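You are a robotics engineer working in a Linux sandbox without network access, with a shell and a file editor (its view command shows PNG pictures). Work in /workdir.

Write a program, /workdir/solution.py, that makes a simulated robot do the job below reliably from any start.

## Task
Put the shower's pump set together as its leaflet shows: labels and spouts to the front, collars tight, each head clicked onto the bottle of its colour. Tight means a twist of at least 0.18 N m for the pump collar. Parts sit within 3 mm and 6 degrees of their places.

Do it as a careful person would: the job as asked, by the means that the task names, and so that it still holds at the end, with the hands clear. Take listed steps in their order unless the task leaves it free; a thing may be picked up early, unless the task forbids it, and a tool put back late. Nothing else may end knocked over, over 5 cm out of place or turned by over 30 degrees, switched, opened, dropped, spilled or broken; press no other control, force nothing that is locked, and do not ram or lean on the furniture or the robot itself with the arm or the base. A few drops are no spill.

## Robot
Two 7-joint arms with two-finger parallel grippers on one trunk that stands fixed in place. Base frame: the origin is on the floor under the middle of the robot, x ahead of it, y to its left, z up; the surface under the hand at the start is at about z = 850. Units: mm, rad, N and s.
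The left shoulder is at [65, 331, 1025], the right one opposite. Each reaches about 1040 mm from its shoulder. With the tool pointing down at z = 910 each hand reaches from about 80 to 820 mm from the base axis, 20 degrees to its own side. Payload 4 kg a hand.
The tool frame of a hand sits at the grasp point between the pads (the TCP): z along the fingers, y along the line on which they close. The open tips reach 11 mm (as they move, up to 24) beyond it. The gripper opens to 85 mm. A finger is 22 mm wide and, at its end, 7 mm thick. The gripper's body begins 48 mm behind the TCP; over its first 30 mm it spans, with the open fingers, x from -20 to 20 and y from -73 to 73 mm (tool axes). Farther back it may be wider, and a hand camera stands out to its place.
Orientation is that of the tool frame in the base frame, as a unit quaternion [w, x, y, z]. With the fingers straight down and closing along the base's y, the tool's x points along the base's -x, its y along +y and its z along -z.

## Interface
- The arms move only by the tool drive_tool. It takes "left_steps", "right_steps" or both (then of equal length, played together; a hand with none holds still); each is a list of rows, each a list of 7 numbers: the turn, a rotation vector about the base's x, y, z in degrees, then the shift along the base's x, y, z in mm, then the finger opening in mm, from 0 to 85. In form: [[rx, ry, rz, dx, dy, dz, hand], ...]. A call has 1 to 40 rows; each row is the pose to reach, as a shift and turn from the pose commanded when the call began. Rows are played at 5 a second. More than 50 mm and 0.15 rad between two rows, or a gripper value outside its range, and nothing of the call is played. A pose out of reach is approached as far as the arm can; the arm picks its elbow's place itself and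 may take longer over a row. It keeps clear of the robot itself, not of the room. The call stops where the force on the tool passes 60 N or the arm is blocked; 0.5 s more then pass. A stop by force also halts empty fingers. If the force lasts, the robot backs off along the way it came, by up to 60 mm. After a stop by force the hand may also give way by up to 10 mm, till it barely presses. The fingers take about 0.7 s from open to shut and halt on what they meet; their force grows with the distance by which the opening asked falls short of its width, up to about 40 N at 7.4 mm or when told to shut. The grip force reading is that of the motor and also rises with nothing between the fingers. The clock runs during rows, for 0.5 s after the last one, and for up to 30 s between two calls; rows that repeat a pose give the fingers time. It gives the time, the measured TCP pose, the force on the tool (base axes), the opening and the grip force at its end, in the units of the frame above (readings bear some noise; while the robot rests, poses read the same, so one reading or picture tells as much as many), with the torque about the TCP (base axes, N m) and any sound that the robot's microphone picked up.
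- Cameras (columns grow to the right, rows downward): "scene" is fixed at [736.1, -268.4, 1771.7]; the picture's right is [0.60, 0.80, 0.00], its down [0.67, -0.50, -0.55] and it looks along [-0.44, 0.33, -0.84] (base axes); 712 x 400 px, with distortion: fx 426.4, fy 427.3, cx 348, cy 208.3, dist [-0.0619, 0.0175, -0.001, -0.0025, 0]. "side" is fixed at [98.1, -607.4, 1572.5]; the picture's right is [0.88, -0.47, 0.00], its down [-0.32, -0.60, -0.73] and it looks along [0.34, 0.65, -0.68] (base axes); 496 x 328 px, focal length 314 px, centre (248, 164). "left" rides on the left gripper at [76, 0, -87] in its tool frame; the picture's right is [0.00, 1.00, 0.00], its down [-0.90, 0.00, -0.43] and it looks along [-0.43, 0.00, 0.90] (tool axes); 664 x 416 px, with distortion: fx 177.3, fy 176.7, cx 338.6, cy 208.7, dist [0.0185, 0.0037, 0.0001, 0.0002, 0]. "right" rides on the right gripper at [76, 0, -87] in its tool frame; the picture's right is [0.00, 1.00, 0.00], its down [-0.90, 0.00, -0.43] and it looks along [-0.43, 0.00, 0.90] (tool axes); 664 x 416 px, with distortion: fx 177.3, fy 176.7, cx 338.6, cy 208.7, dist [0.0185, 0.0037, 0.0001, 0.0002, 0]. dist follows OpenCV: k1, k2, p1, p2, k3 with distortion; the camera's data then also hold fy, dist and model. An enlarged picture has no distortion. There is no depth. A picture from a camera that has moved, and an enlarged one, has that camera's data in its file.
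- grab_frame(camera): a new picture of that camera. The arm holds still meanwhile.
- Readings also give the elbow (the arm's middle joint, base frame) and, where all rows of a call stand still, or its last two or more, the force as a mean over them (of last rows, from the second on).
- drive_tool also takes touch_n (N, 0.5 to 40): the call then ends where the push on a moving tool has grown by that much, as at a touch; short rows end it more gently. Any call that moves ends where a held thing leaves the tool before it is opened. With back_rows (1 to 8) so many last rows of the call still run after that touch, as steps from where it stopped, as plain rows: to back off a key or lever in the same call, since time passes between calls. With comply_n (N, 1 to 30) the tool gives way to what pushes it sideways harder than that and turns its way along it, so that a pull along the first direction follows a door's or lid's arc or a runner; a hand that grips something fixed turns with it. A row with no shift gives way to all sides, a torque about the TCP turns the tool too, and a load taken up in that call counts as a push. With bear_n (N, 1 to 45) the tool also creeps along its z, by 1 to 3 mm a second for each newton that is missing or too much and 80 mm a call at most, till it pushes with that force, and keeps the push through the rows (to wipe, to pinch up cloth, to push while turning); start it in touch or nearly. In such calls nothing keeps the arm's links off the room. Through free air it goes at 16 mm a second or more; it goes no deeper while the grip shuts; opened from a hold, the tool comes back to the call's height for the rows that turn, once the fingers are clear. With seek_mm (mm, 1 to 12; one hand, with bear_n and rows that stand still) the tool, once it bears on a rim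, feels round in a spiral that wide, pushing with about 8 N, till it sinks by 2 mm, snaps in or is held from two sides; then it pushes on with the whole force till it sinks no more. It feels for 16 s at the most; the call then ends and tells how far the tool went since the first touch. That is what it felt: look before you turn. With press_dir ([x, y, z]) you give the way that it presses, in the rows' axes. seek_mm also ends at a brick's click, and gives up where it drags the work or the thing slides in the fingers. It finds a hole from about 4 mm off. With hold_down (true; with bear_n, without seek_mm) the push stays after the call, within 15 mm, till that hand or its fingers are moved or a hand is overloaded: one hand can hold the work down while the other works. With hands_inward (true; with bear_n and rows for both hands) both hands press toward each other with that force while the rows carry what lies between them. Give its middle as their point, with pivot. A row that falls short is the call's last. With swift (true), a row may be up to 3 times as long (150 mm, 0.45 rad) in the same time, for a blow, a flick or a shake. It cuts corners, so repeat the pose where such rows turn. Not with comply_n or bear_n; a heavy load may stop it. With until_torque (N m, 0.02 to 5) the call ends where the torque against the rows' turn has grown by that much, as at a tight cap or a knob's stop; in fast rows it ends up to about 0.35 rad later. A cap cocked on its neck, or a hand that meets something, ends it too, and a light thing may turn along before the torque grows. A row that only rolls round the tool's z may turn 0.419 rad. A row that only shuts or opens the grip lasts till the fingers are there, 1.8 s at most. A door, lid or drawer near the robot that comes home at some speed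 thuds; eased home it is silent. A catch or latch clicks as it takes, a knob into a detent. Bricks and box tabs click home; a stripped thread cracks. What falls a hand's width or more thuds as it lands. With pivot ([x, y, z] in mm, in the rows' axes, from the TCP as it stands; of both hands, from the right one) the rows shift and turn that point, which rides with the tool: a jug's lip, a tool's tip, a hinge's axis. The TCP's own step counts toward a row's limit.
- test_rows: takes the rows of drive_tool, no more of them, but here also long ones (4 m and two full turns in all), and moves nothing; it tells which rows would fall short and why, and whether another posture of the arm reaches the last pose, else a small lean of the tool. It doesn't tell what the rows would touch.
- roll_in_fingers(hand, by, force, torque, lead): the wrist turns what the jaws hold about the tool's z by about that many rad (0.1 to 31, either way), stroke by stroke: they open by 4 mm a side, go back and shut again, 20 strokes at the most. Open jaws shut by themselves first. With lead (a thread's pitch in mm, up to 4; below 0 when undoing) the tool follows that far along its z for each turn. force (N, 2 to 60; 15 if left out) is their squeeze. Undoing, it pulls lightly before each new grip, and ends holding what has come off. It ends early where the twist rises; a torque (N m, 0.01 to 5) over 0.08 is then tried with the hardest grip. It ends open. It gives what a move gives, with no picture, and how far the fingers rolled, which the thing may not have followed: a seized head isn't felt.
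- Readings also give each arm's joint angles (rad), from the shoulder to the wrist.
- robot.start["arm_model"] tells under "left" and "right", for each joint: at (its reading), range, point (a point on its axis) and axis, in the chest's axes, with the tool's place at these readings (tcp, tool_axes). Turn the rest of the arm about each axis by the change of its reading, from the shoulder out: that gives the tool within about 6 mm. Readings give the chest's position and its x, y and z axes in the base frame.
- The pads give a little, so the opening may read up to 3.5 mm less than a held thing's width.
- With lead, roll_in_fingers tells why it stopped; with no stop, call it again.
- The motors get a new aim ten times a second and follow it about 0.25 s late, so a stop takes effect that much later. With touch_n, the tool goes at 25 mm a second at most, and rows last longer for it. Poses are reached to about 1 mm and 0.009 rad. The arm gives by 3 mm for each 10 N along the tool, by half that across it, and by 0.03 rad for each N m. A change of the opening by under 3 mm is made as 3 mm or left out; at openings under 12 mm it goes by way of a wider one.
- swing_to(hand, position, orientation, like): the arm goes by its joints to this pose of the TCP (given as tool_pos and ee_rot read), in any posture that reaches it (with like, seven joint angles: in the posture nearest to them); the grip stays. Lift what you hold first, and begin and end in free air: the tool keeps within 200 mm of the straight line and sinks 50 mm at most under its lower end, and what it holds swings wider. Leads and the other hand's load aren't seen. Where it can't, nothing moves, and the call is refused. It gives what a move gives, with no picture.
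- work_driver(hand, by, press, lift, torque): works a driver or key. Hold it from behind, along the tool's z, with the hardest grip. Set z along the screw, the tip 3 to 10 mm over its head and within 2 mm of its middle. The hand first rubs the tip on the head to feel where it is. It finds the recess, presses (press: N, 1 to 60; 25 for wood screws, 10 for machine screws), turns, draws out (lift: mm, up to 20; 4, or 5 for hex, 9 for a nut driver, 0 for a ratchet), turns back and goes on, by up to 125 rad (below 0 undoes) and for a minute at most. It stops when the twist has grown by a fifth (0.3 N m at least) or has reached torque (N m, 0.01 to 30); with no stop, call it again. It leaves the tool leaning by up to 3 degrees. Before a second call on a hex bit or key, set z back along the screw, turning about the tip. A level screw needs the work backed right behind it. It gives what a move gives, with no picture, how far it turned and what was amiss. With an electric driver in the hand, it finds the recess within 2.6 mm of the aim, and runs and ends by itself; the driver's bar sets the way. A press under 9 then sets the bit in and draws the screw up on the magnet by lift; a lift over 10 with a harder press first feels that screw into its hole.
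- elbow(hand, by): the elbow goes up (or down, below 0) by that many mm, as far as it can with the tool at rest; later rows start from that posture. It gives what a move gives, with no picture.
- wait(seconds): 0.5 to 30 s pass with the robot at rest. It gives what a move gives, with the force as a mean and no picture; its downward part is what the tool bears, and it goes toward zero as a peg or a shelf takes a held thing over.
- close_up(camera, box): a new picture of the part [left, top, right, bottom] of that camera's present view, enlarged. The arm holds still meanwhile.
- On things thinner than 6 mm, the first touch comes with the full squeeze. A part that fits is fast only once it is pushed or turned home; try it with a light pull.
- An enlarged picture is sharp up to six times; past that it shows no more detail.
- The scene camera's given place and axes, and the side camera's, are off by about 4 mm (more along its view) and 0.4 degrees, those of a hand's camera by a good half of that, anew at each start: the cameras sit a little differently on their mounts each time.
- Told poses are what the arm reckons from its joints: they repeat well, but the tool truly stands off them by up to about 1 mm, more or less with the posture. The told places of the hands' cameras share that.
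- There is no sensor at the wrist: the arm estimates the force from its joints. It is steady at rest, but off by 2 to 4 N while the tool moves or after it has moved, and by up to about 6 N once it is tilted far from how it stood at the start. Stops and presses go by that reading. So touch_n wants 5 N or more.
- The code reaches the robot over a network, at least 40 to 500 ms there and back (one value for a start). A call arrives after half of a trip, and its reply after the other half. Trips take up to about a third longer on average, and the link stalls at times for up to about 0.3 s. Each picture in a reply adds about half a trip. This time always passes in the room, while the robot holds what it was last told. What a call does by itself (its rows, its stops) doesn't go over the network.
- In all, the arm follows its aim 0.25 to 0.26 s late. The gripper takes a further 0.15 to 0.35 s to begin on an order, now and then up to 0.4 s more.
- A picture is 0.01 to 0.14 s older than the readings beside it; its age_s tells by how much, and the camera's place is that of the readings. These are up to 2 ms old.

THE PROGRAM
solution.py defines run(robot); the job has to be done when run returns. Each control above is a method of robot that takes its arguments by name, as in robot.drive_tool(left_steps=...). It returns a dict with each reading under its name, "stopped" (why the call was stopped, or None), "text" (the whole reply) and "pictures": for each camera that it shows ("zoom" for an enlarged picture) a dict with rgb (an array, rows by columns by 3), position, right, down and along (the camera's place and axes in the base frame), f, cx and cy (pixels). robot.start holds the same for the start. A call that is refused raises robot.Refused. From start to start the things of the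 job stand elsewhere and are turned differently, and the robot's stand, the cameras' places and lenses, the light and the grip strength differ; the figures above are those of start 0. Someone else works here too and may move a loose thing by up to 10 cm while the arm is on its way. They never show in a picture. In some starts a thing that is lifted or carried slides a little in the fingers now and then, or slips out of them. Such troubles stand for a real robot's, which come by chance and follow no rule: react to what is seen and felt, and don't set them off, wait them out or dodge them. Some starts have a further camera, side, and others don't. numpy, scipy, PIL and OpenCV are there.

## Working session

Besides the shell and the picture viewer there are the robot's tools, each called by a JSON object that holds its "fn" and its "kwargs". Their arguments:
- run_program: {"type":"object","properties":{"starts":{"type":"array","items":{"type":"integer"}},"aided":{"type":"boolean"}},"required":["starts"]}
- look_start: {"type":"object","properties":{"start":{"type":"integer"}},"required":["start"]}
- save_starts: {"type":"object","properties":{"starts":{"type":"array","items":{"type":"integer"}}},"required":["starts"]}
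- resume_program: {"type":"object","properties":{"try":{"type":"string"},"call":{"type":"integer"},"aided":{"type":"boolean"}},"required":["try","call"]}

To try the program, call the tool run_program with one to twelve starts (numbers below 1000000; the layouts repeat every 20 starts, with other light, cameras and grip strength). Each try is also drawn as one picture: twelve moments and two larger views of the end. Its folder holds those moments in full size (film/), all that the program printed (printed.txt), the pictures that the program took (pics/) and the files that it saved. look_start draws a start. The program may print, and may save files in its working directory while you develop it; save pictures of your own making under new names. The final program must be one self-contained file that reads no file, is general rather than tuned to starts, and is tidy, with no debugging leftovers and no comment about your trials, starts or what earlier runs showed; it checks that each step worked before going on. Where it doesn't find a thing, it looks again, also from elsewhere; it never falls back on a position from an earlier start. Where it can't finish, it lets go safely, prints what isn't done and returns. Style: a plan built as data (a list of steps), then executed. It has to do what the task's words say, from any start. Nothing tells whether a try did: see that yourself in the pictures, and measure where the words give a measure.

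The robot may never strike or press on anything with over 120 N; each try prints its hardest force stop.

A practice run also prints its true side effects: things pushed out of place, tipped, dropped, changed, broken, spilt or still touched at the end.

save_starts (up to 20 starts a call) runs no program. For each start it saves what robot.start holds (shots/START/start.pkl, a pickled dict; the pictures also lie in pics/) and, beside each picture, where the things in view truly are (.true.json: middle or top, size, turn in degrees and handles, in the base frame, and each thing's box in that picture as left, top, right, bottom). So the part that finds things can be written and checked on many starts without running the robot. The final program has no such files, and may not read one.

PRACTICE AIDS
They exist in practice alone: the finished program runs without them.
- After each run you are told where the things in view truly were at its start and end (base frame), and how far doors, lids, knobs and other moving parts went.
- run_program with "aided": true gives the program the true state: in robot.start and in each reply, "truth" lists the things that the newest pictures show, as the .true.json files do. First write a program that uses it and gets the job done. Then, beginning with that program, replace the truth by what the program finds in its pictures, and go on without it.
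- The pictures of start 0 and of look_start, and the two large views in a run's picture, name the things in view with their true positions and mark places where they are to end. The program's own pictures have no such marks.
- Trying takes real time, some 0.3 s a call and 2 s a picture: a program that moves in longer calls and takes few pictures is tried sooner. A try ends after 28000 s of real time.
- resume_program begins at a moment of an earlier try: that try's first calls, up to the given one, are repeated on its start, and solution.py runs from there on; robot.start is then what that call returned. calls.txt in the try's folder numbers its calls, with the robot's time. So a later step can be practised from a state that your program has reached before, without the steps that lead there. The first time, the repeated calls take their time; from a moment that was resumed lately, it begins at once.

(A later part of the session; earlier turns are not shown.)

View /workdir/v/a.png

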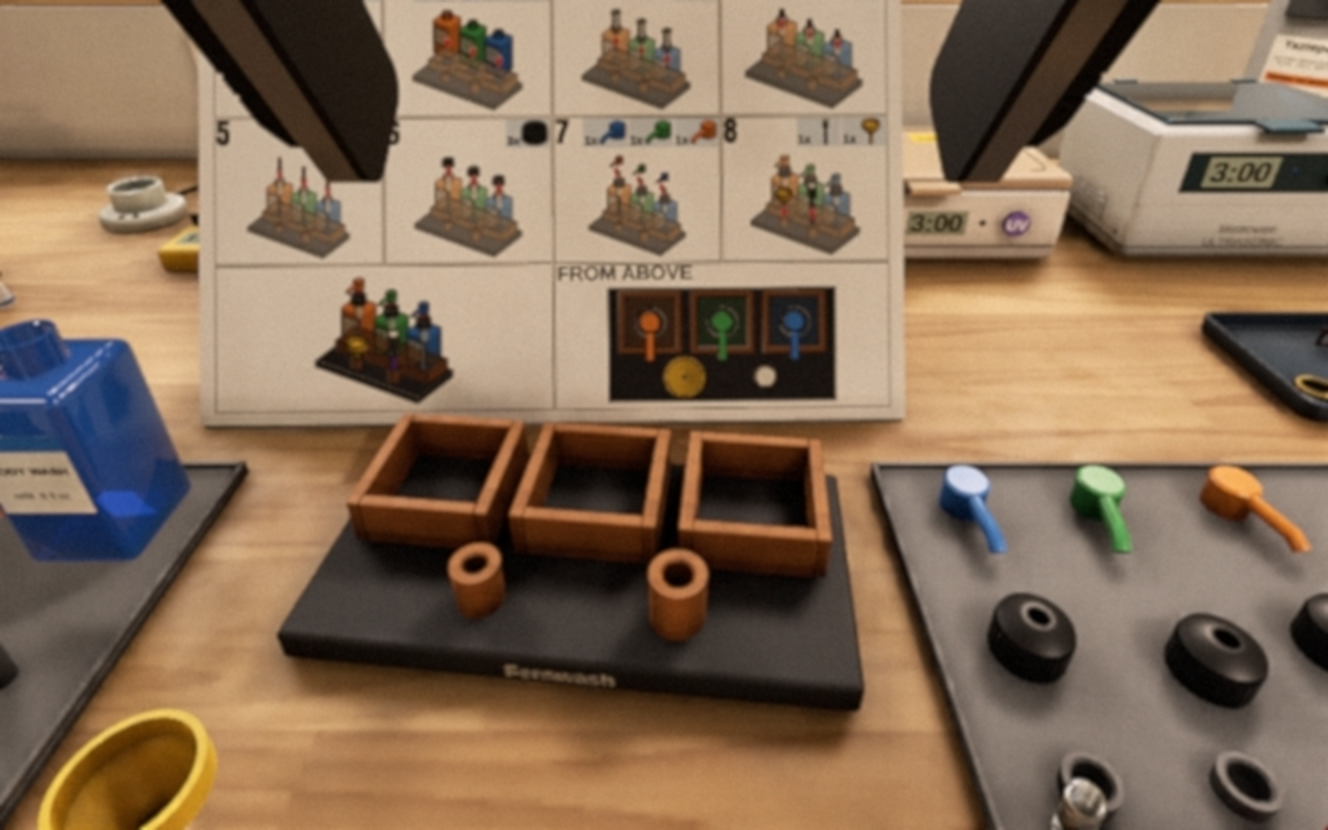

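View /workdir/v/b.png

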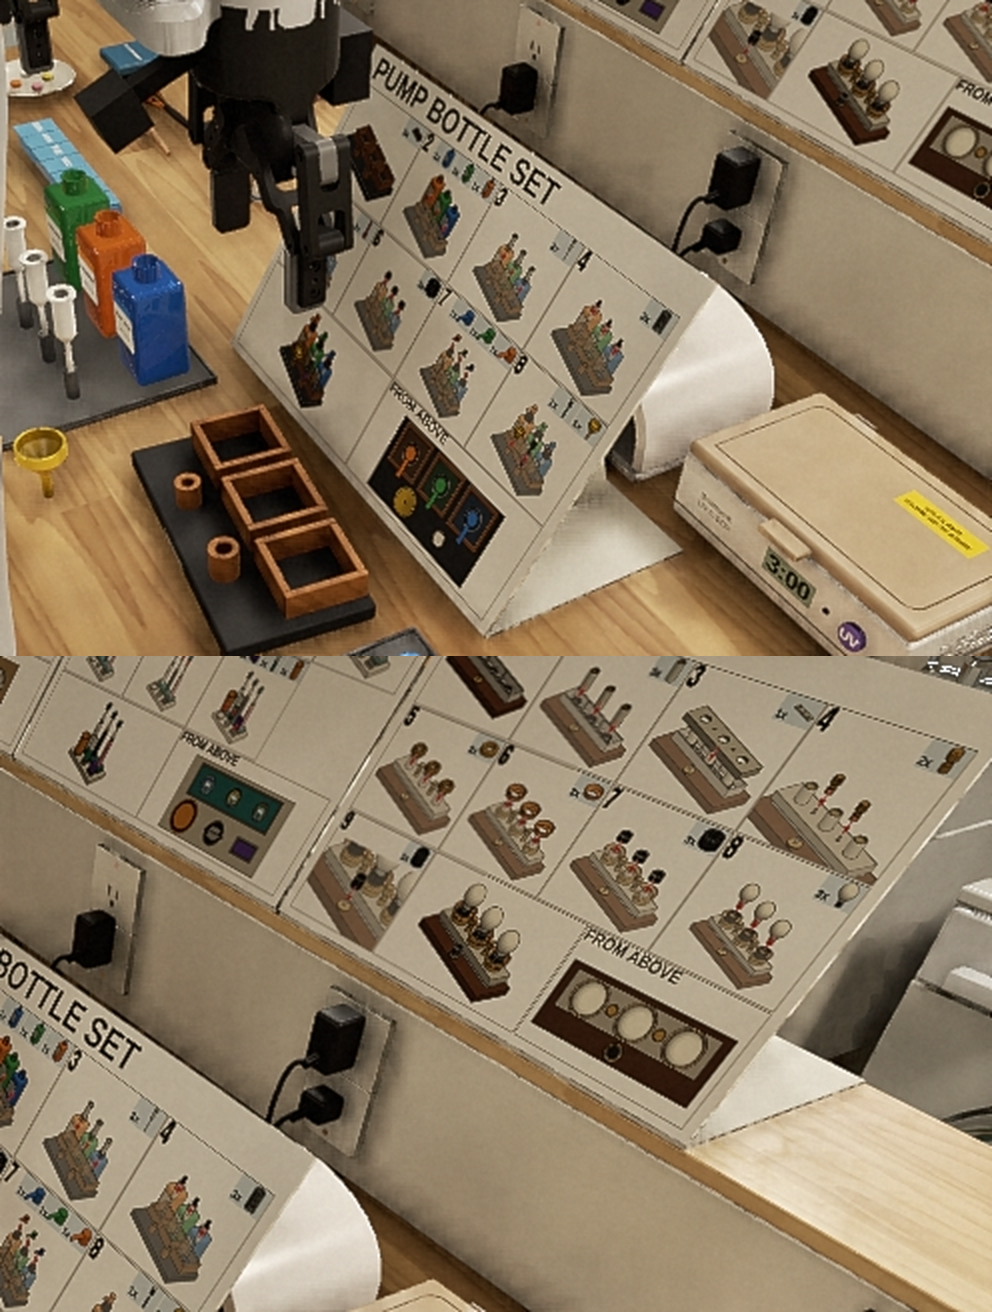

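```bash
cd /workdir; cat > solution.py <<'EOF'
import numpy as np, json
from PIL import Image
from scipy.spatial.transform import Rotation as Rot
S={}
def pose(h):
    q=S['r'][h+'_ee_rot']; return np.array(S['r'][h+'_tool_pos']),Rot.from_quat([*q[1:],q[0]])
def go(robot,h,p,R,op=85):
    p0,R0=pose(h); d=np.array(p)-p0; rv=(R*R0.inv()).as_rotvec()
    n=int(max(np.linalg.norm(d)/35,np.linalg.norm(rv)/0.12))+1
    rows=[[*(np.degrees(rv)*i/n),*(d*i/n),op] for i in range(1,n+1)]
    rows.append(rows[-1])
    S['r']=robot.drive_tool(**{h+'_steps':[[float(x) for x in r] for r in rows]})
    print(S['r']['stopped'],pose(h)[0])
DOWN=Rot.from_quat([0,1,0,0])
def proj(c,p):
    d=np.array(p)-c['position']; z=d@c['along']
    return c['cx']+c['f']*(d@c['right'])/z, c['cy']+c['f']*(d@c['down'])/z
def zoom(robot,h,c,p,k=6):
    u,v=proj(c,p); w=664/k/2; hh=416/k/2
    return robot.close_up(camera=h,box=[int(u-w),int(v-hh),int(u+w),int(v+hh)])
def run(robot):
    S['r']=robot.start
    go(robot,'right',[380,50,1130],Rot.from_euler('y',-60,degrees=True)*DOWN)
    c=robot.grab_frame(camera='right')['pictures']['right']
    robot.close_up(camera='right',box=[200,80,480,255])
    for y in (150,50,-50):
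        for x,z in ((600,1000),(570,940)):
            zoom(robot,'right',c,[x,y,z],6)
    for y in (130,-20): zoom(robot,'right',c,[545,y,885],6)
    go(robot,'right',[200,-220,1000],Rot.from_euler('y',-30,degrees=True)*DOWN)
    c=robot.grab_frame(camera='right')['pictures']['right']
    for p in ([215,-104,872],[295,-106,866],[276,-167,877],[364,-150,866],[440,-160,870],[440,-230,870],[260,-220,860]):
        zoom(robot,'right',c,p)
    go(robot,'left',[220,320,1090],Rot.from_euler('y',-35,degrees=True)*DOWN)
    c=robot.grab_frame(camera='left')['pictures']['left']
    for p,k in (([285,191,878],6),([350,302,930],5),([270,412,908],3),([432,308,950],6),([350,302,880],6)):
        zoom(robot,'left',c,p,k)
EOF
cat > mont.py <<'EOF'
import sys
from PIL import Image, ImageDraw
def mont(files,out,cols=2,rot=False,scale=1.0,label=True):
    ims=[Image.open(f).convert('RGB') if isinstance(f,str) else f for f in files]
    if rot: ims=[i.rotate(180) for i in ims]
    ims=[i.resize((int(i.width*scale),int(i.height*scale)),Image.LANCZOS) for i in ims]
    w=max(i.width for i in ims);h=max(i.height for i in ims)
    o=Image.new('RGB',(w*cols,h*((len(ims)+cols-1)//cols)))
    for k,i in enumerate(ims):
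        if label and isinstance(files[k],str): ImageDraw.Draw(i).text((2,2),'/'.join(files[k].split('/')[-3:]),fill=(255,0,255))
        o.paste(i,(w*(k%cols),h*(k//cols)))
    o.save(out)
if __name__=='__main__':
    mont(sys.argv[5:],sys.argv[1],int(sys.argv[2]),sys.argv[3]=='1',float(sys.argv[4]))
EOF
python3 mont.py v/a.png 3 0 0.9 shots/{2,3,4,5,6,7,8,9,10}/pics/000_scene.png;python3 mont.py v/b.png 3 0 0.9 shots/{11,12,13,14,15,16,17,18,19}/pics/000_scene.png
```

```text
(no output)
```

{"fn": "run_program", "kwargs": {"starts": [0], "aided": true}}

```text
start 0: the program ran to its end; ended at 14 s after 27 calls; force stops 0; side effects: none; picture: runs/004_start0/film.png
truly, at the start (base frame, mm): shower caddy base middle [408.0, 69.0, 872.0], turned -96.0 degrees; pump barrel middle [350.0, 302.0, 910.0], turned -89.0 degrees; pump spring middle [404.0, -328.0, 866.0], turned 162.0 degrees; pump piston middle [361.0, -289.0, 877.0], turned -56.0 degrees; empty shampoo bottle middle [431.0, 394.0, 912.0], turned -89.0 degrees; pump barrel middle [349.0, 365.0, 910.0], turned -89.0 degrees; pump spring middle [261.0, -326.0, 866.0], turned -31.0 degrees; pump piston middle [276.0, -167.0, 877.0], turned 28.0 degrees; empty conditioner bottle middle [430.0, 480.0, 912.0], turned -89.0 degrees; pump barrel middle [349.0, 427.0, 910.0], turned -89.0 degrees; pump spring middle [295.0, -106.0, 866.0], turned 29.0 degrees; pump piston middle [215.0, -104.0, 872.0], turned 8.0 degrees; empty body wash bottle middle [432.0, 308.0, 912.0], turned -89.0 degrees; refill funnel middle [285.0, 191.0, 878.0], turned 48.0 degrees; bottle brush middle [270.0, 412.0, 908.0], turned -89.0 degrees; pump collar middle [364.0, -120.0, 865.0], turned -90.0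 degrees
truly, at the end (base frame, mm): shower caddy base middle [408.0, 69.0, 872.0], turned -96.0 degrees; pump barrel middle [350.0, 302.0, 910.0], turned -89.0 degrees; pump spring middle [404.0, -328.0, 866.0], turned 162.0 degrees; pump piston middle [361.0, -289.0, 877.0], turned -56.0 degrees; empty shampoo bottle middle [431.0, 394.0, 912.0], turned -89.0 degrees; pump barrel middle [349.0, 365.0, 910.0], turned -89.0 degrees; pump spring middle [261.0, -326.0, 866.0], turned -31.0 degrees; pump piston middle [276.0, -167.0, 877.0], turned 28.0 degrees; empty conditioner bottle middle [430.0, 480.0, 912.0], turned -89.0 degrees; pump barrel middle [349.0, 427.0, 910.0], turned -89.0 degrees; pump spring middle [295.0, -106.0, 866.0], turned 29.0 degrees; pump piston middle [215.0, -104.0, 872.0], turned 8.0 degrees; empty body wash bottle middle [432.0, 308.0, 912.0], turned -89.0 degrees; refill funnel middle [285.0, 191.0, 878.0], turned 48.0 degrees; bottle brush middle [270.0, 412.0, 908.0], turned -89.0 degrees; pump collar middle [364.0, -120.0, 865.0], turned -90.0 degrees
None [ 379.7   50.3 1129.5]
None [ 200.5 -220.8 1000.6]
None [ 220.3  320.  1090. ]
```

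View /workdir/v/a.png

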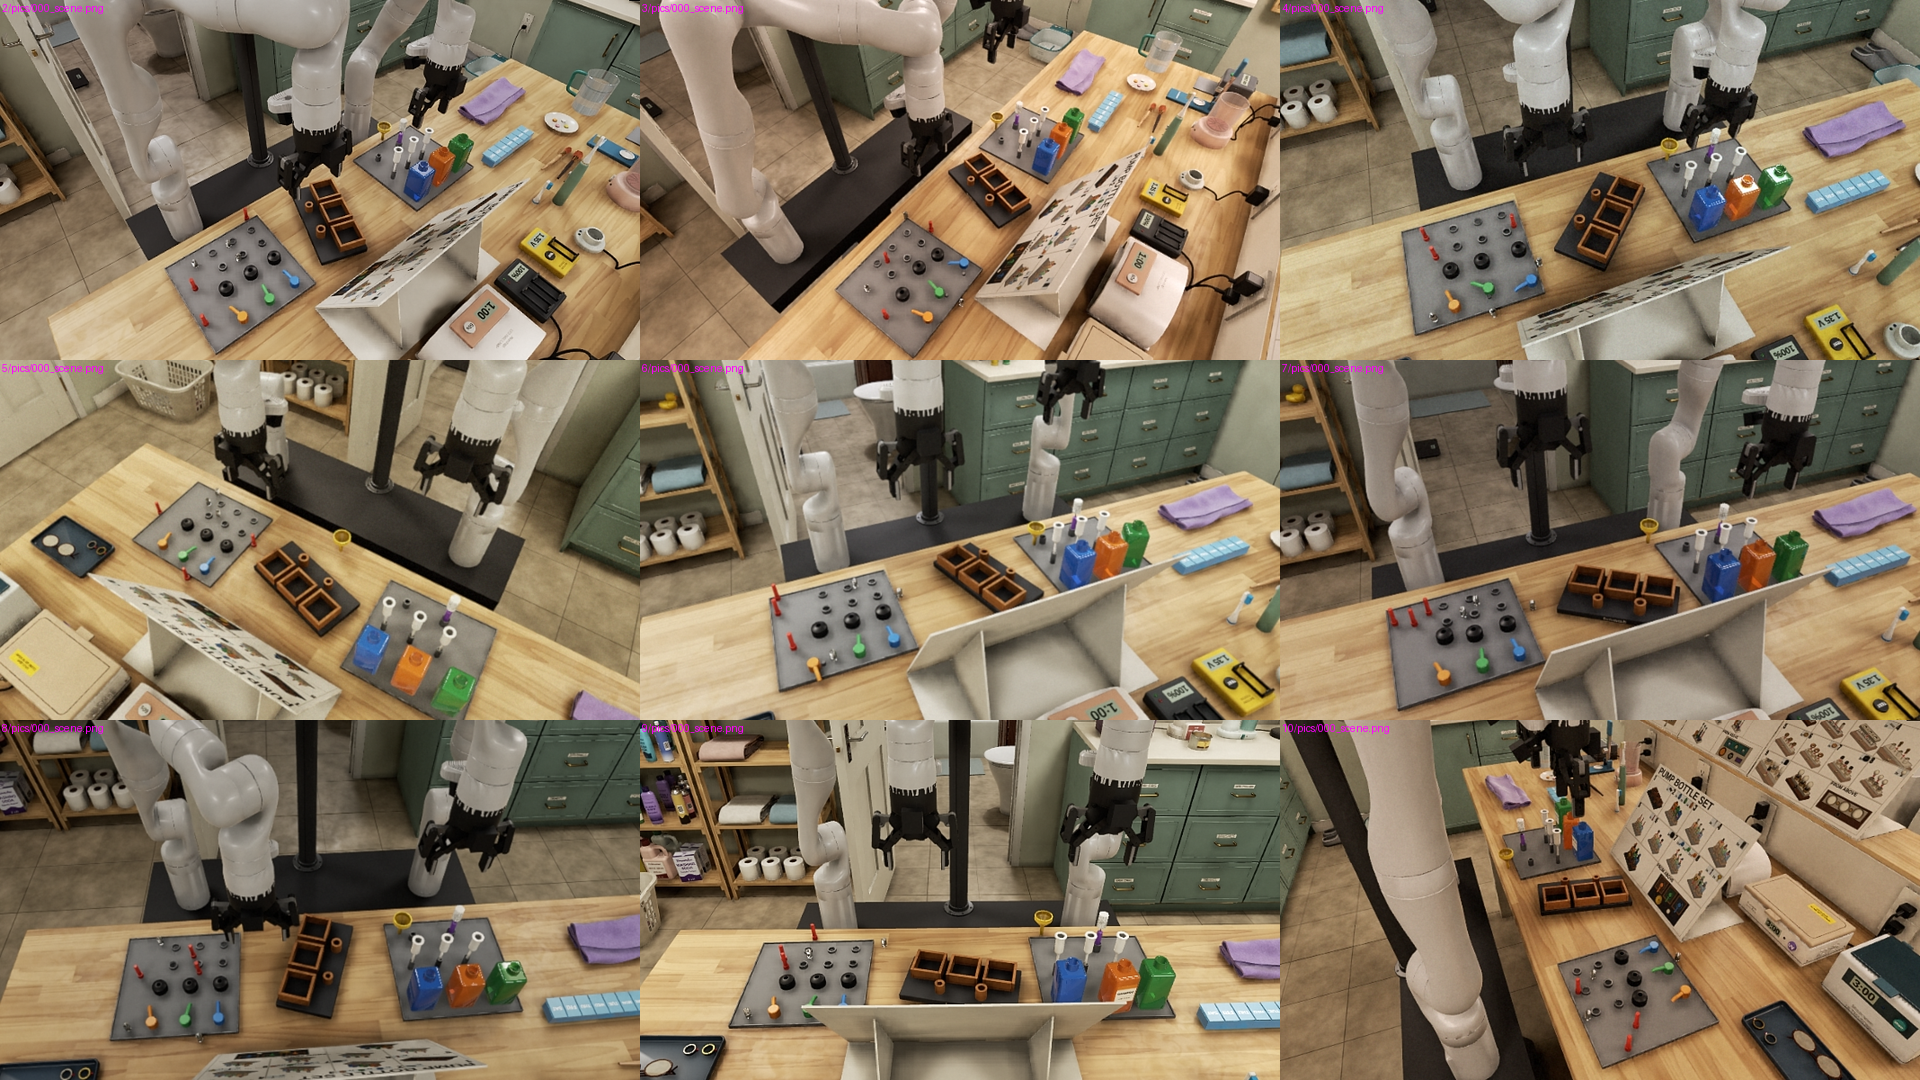

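View /workdir/v/b.png

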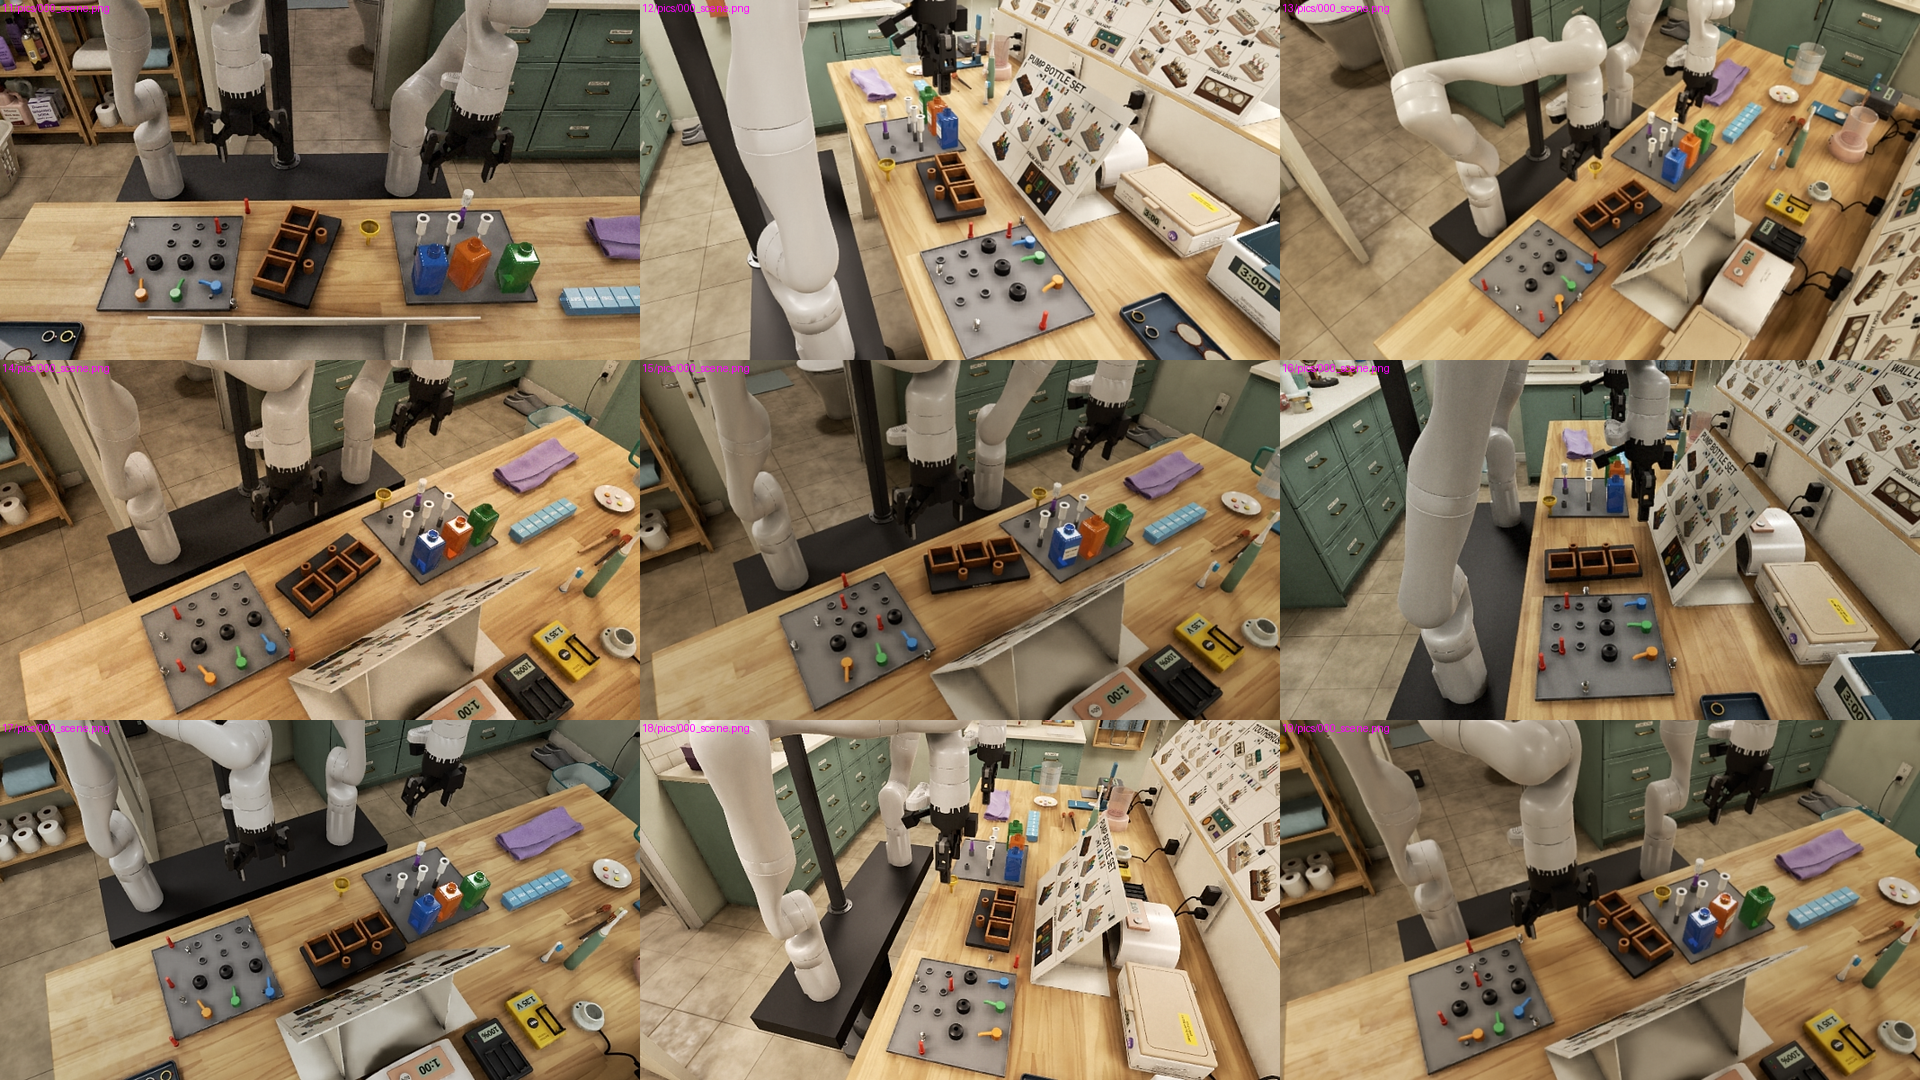

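```bash
cd /workdir; ls runs/004_start0/pics/*.png | xargs -n1 basename | tr '\n' ' '; P=runs/004_start0/pics; python3 mont.py v/a.png 3 1 1 $P/00{3,4,5,6,7,8,9}_zoom.png $P/01{0,1}_zoom.png;  python3 mont.py v/b.png 3 1 1 $P/013_right.png $P/01{4,5,6,7,8,9}_zoom.png $P/020_zoom.png; python3 mont.py v/c.png 3 1 1 $P/022_left.png $P/02{3,4,5,6,7}_zoom.png
```

```text
000_left.png 000_right.png 000_scene.png 000_side.png 002_right.png 003_zoom.png 004_zoom.png 005_zoom.png 006_zoom.png 007_zoom.png 008_zoom.png 009_zoom.png 010_zoom.png 011_zoom.png 014_right.png 015_zoom.png 016_zoom.png 017_zoom.png 018_zoom.png 019_zoom.png 020_zoom.png 021_zoom.png 024_left.png 025_zoom.png 026_zoom.png 027_zoom.png 028_zoom.png 029_zoom.png Traceback (most recent call last):
  File "/workdir/mont.py", line 14, in <module>
    mont(sys.argv[5:],sys.argv[1],int(sys.argv[2]),sys.argv[3]=='1',float(sys.argv[4]))
    ~~~~^^^^^^^^^^^^^^^^^^^^^^^^^^^^^^^^^^^^^^^^^^^^^^^^^^^^^^^^^^^^^^^^^^^^^^^^^^^^^^^
  File "/workdir/mont.py", line 4, in mont
    ims=[Image.open(f).convert('RGB') if isinstance(f,str) else f for f in files]
         ~~~~~~~~~~^^^
    fp = builtins.open(filename, "rb")
FileNotFoundError: [Errno 2] No such file or directory: 'runs/004_start0/pics/013_right.png'
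Traceback (most recent call last):
  File "/workdir/mont.py", line 14, in <module>
    mont(sys.argv[5:],sys.argv[1],int(sys.argv[2]),sys.argv[3]=='1',float(sys.argv[4]))
    ~~~~^^^^^^^^^^^^^^^^^^^^^^^^^^^^^^^^^^^^^^^^^^^^^^^^^^^^^^^^^^^^^^^^^^^^^^^^^^^^^^^
  File "/workdir/mont.py", line 4, in mont
    ims=[Image.open(f).convert('RGB') if isinstance(f,str) else f for f in files]
         ~~~~~~~~~~^^^
FileNotFoundError: [Errno 2] No such file or directory: 'runs/004_start0/pics/022_left.png'
```

View /workdir/v/a.png

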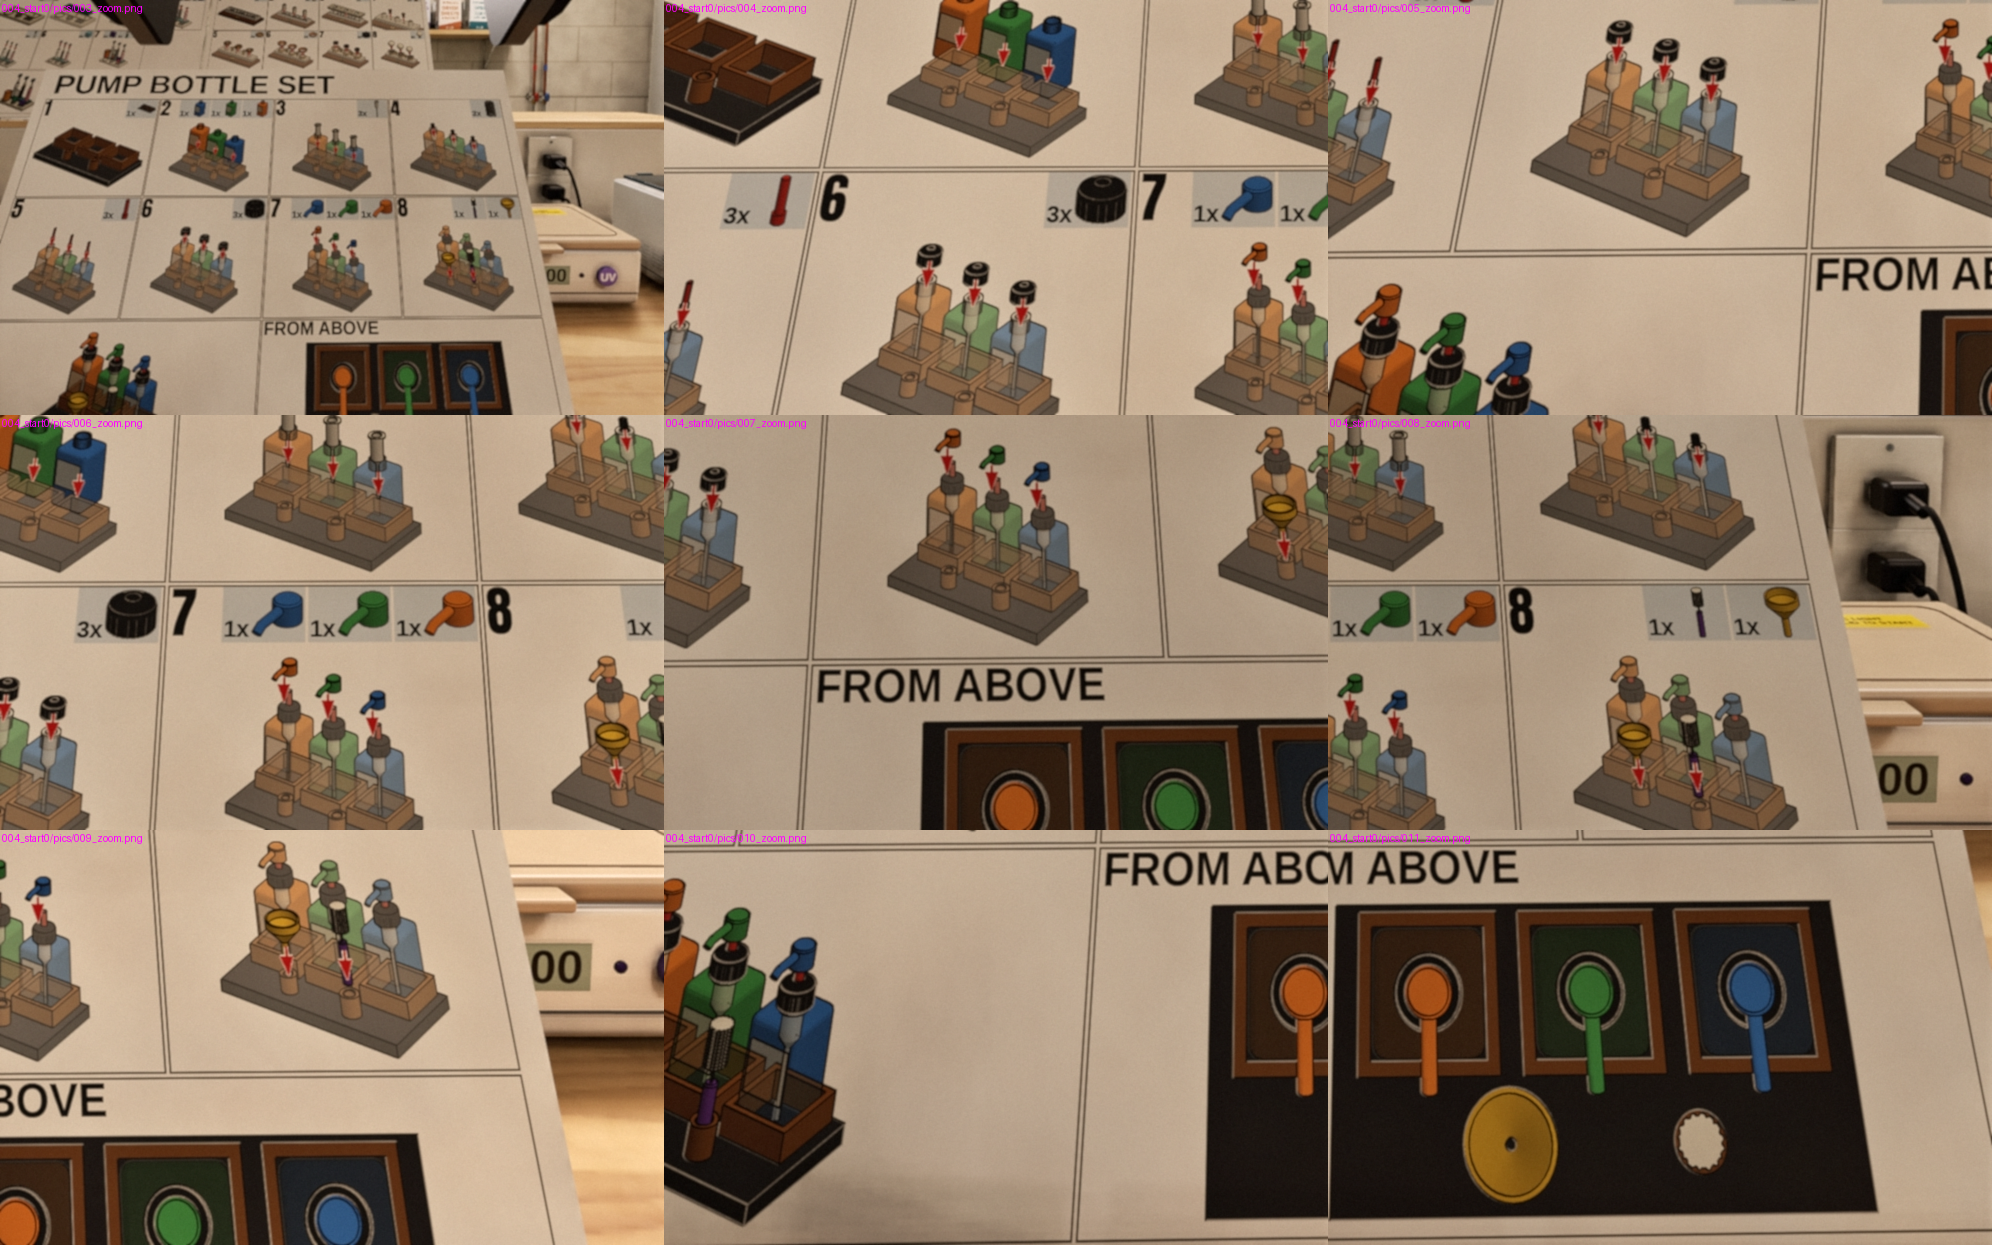

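View /workdir/v/b.png

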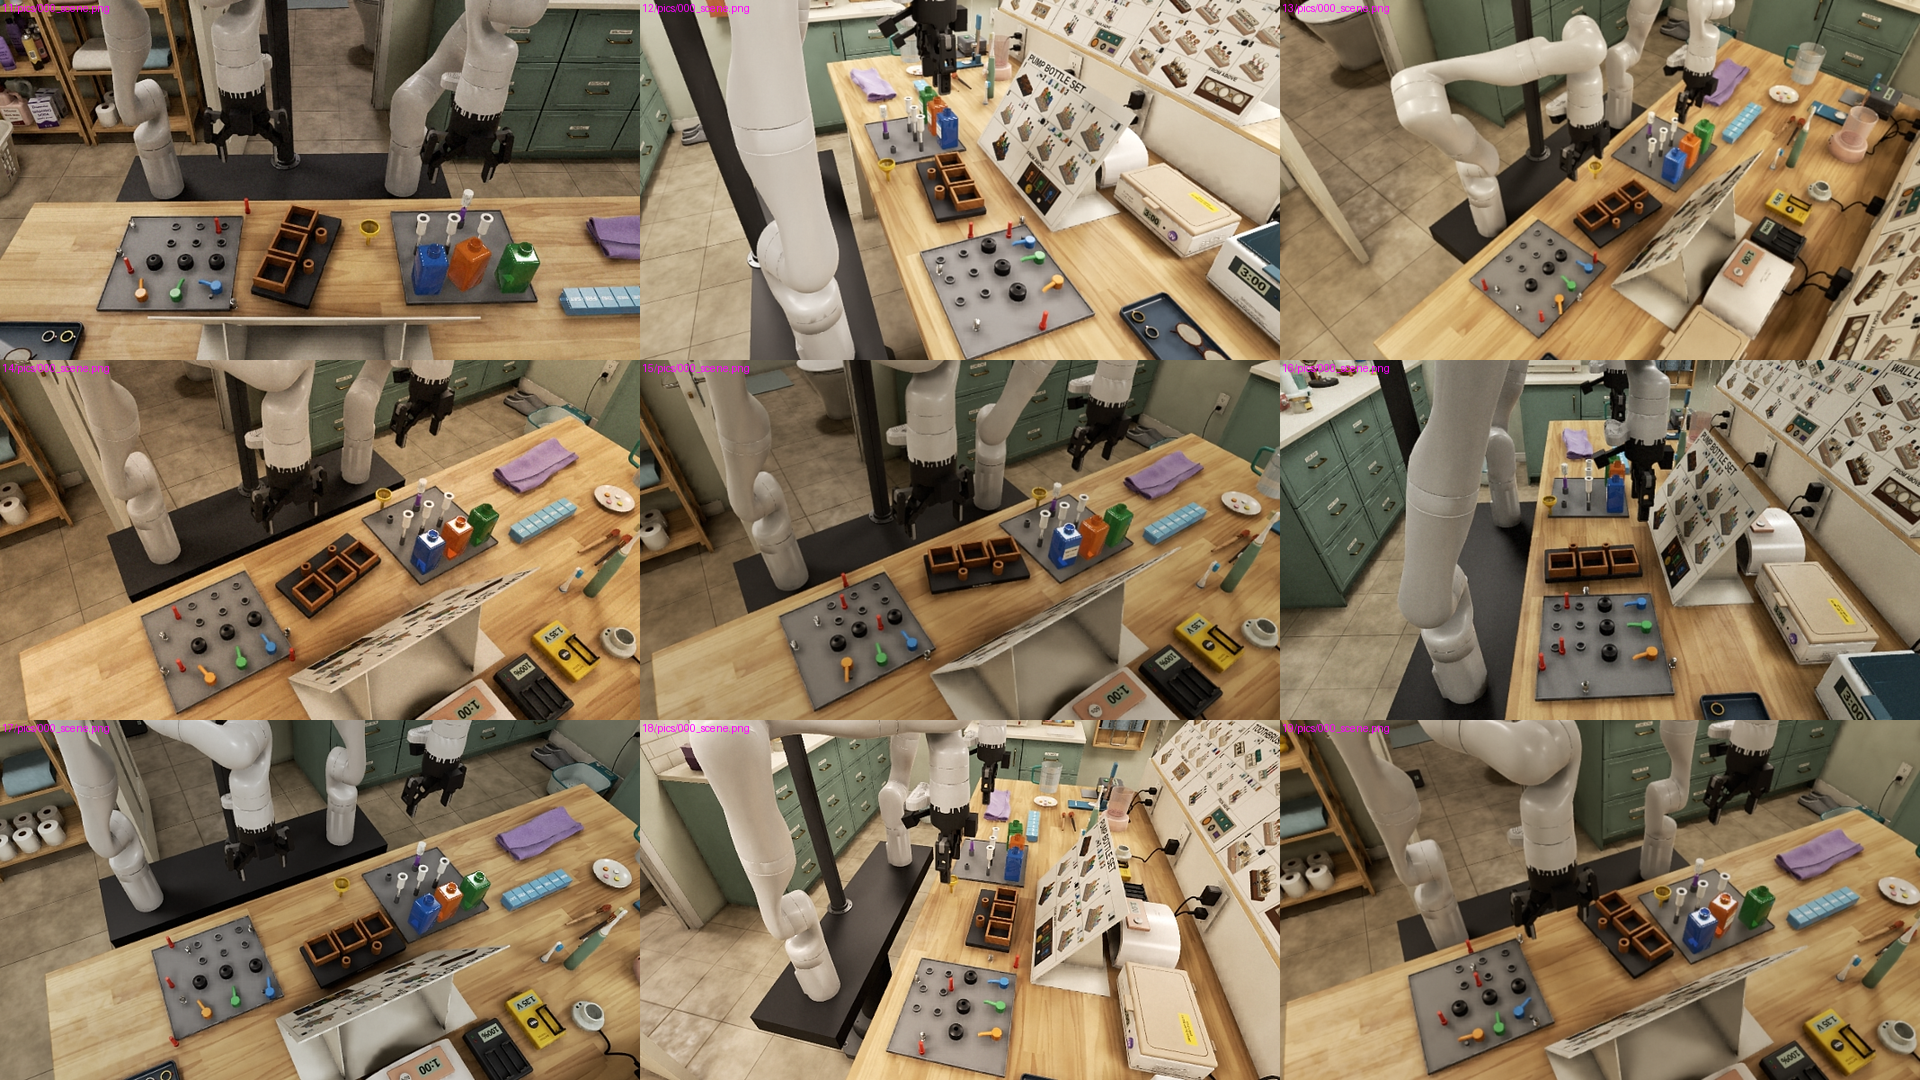

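View /workdir/v/c.png

```text
The path /workdir/v/c.png does not exist. Please provide a valid path.
```

```bash
cd /workdir; P=runs/004_start0/pics; python3 mont.py v/b.png 3 1 1 $P/01{5,6,7,8,9}_zoom.png $P/02{0,5,6,7,8,9}_zoom.png $P/024_left.png
```

```text
(no output)
```

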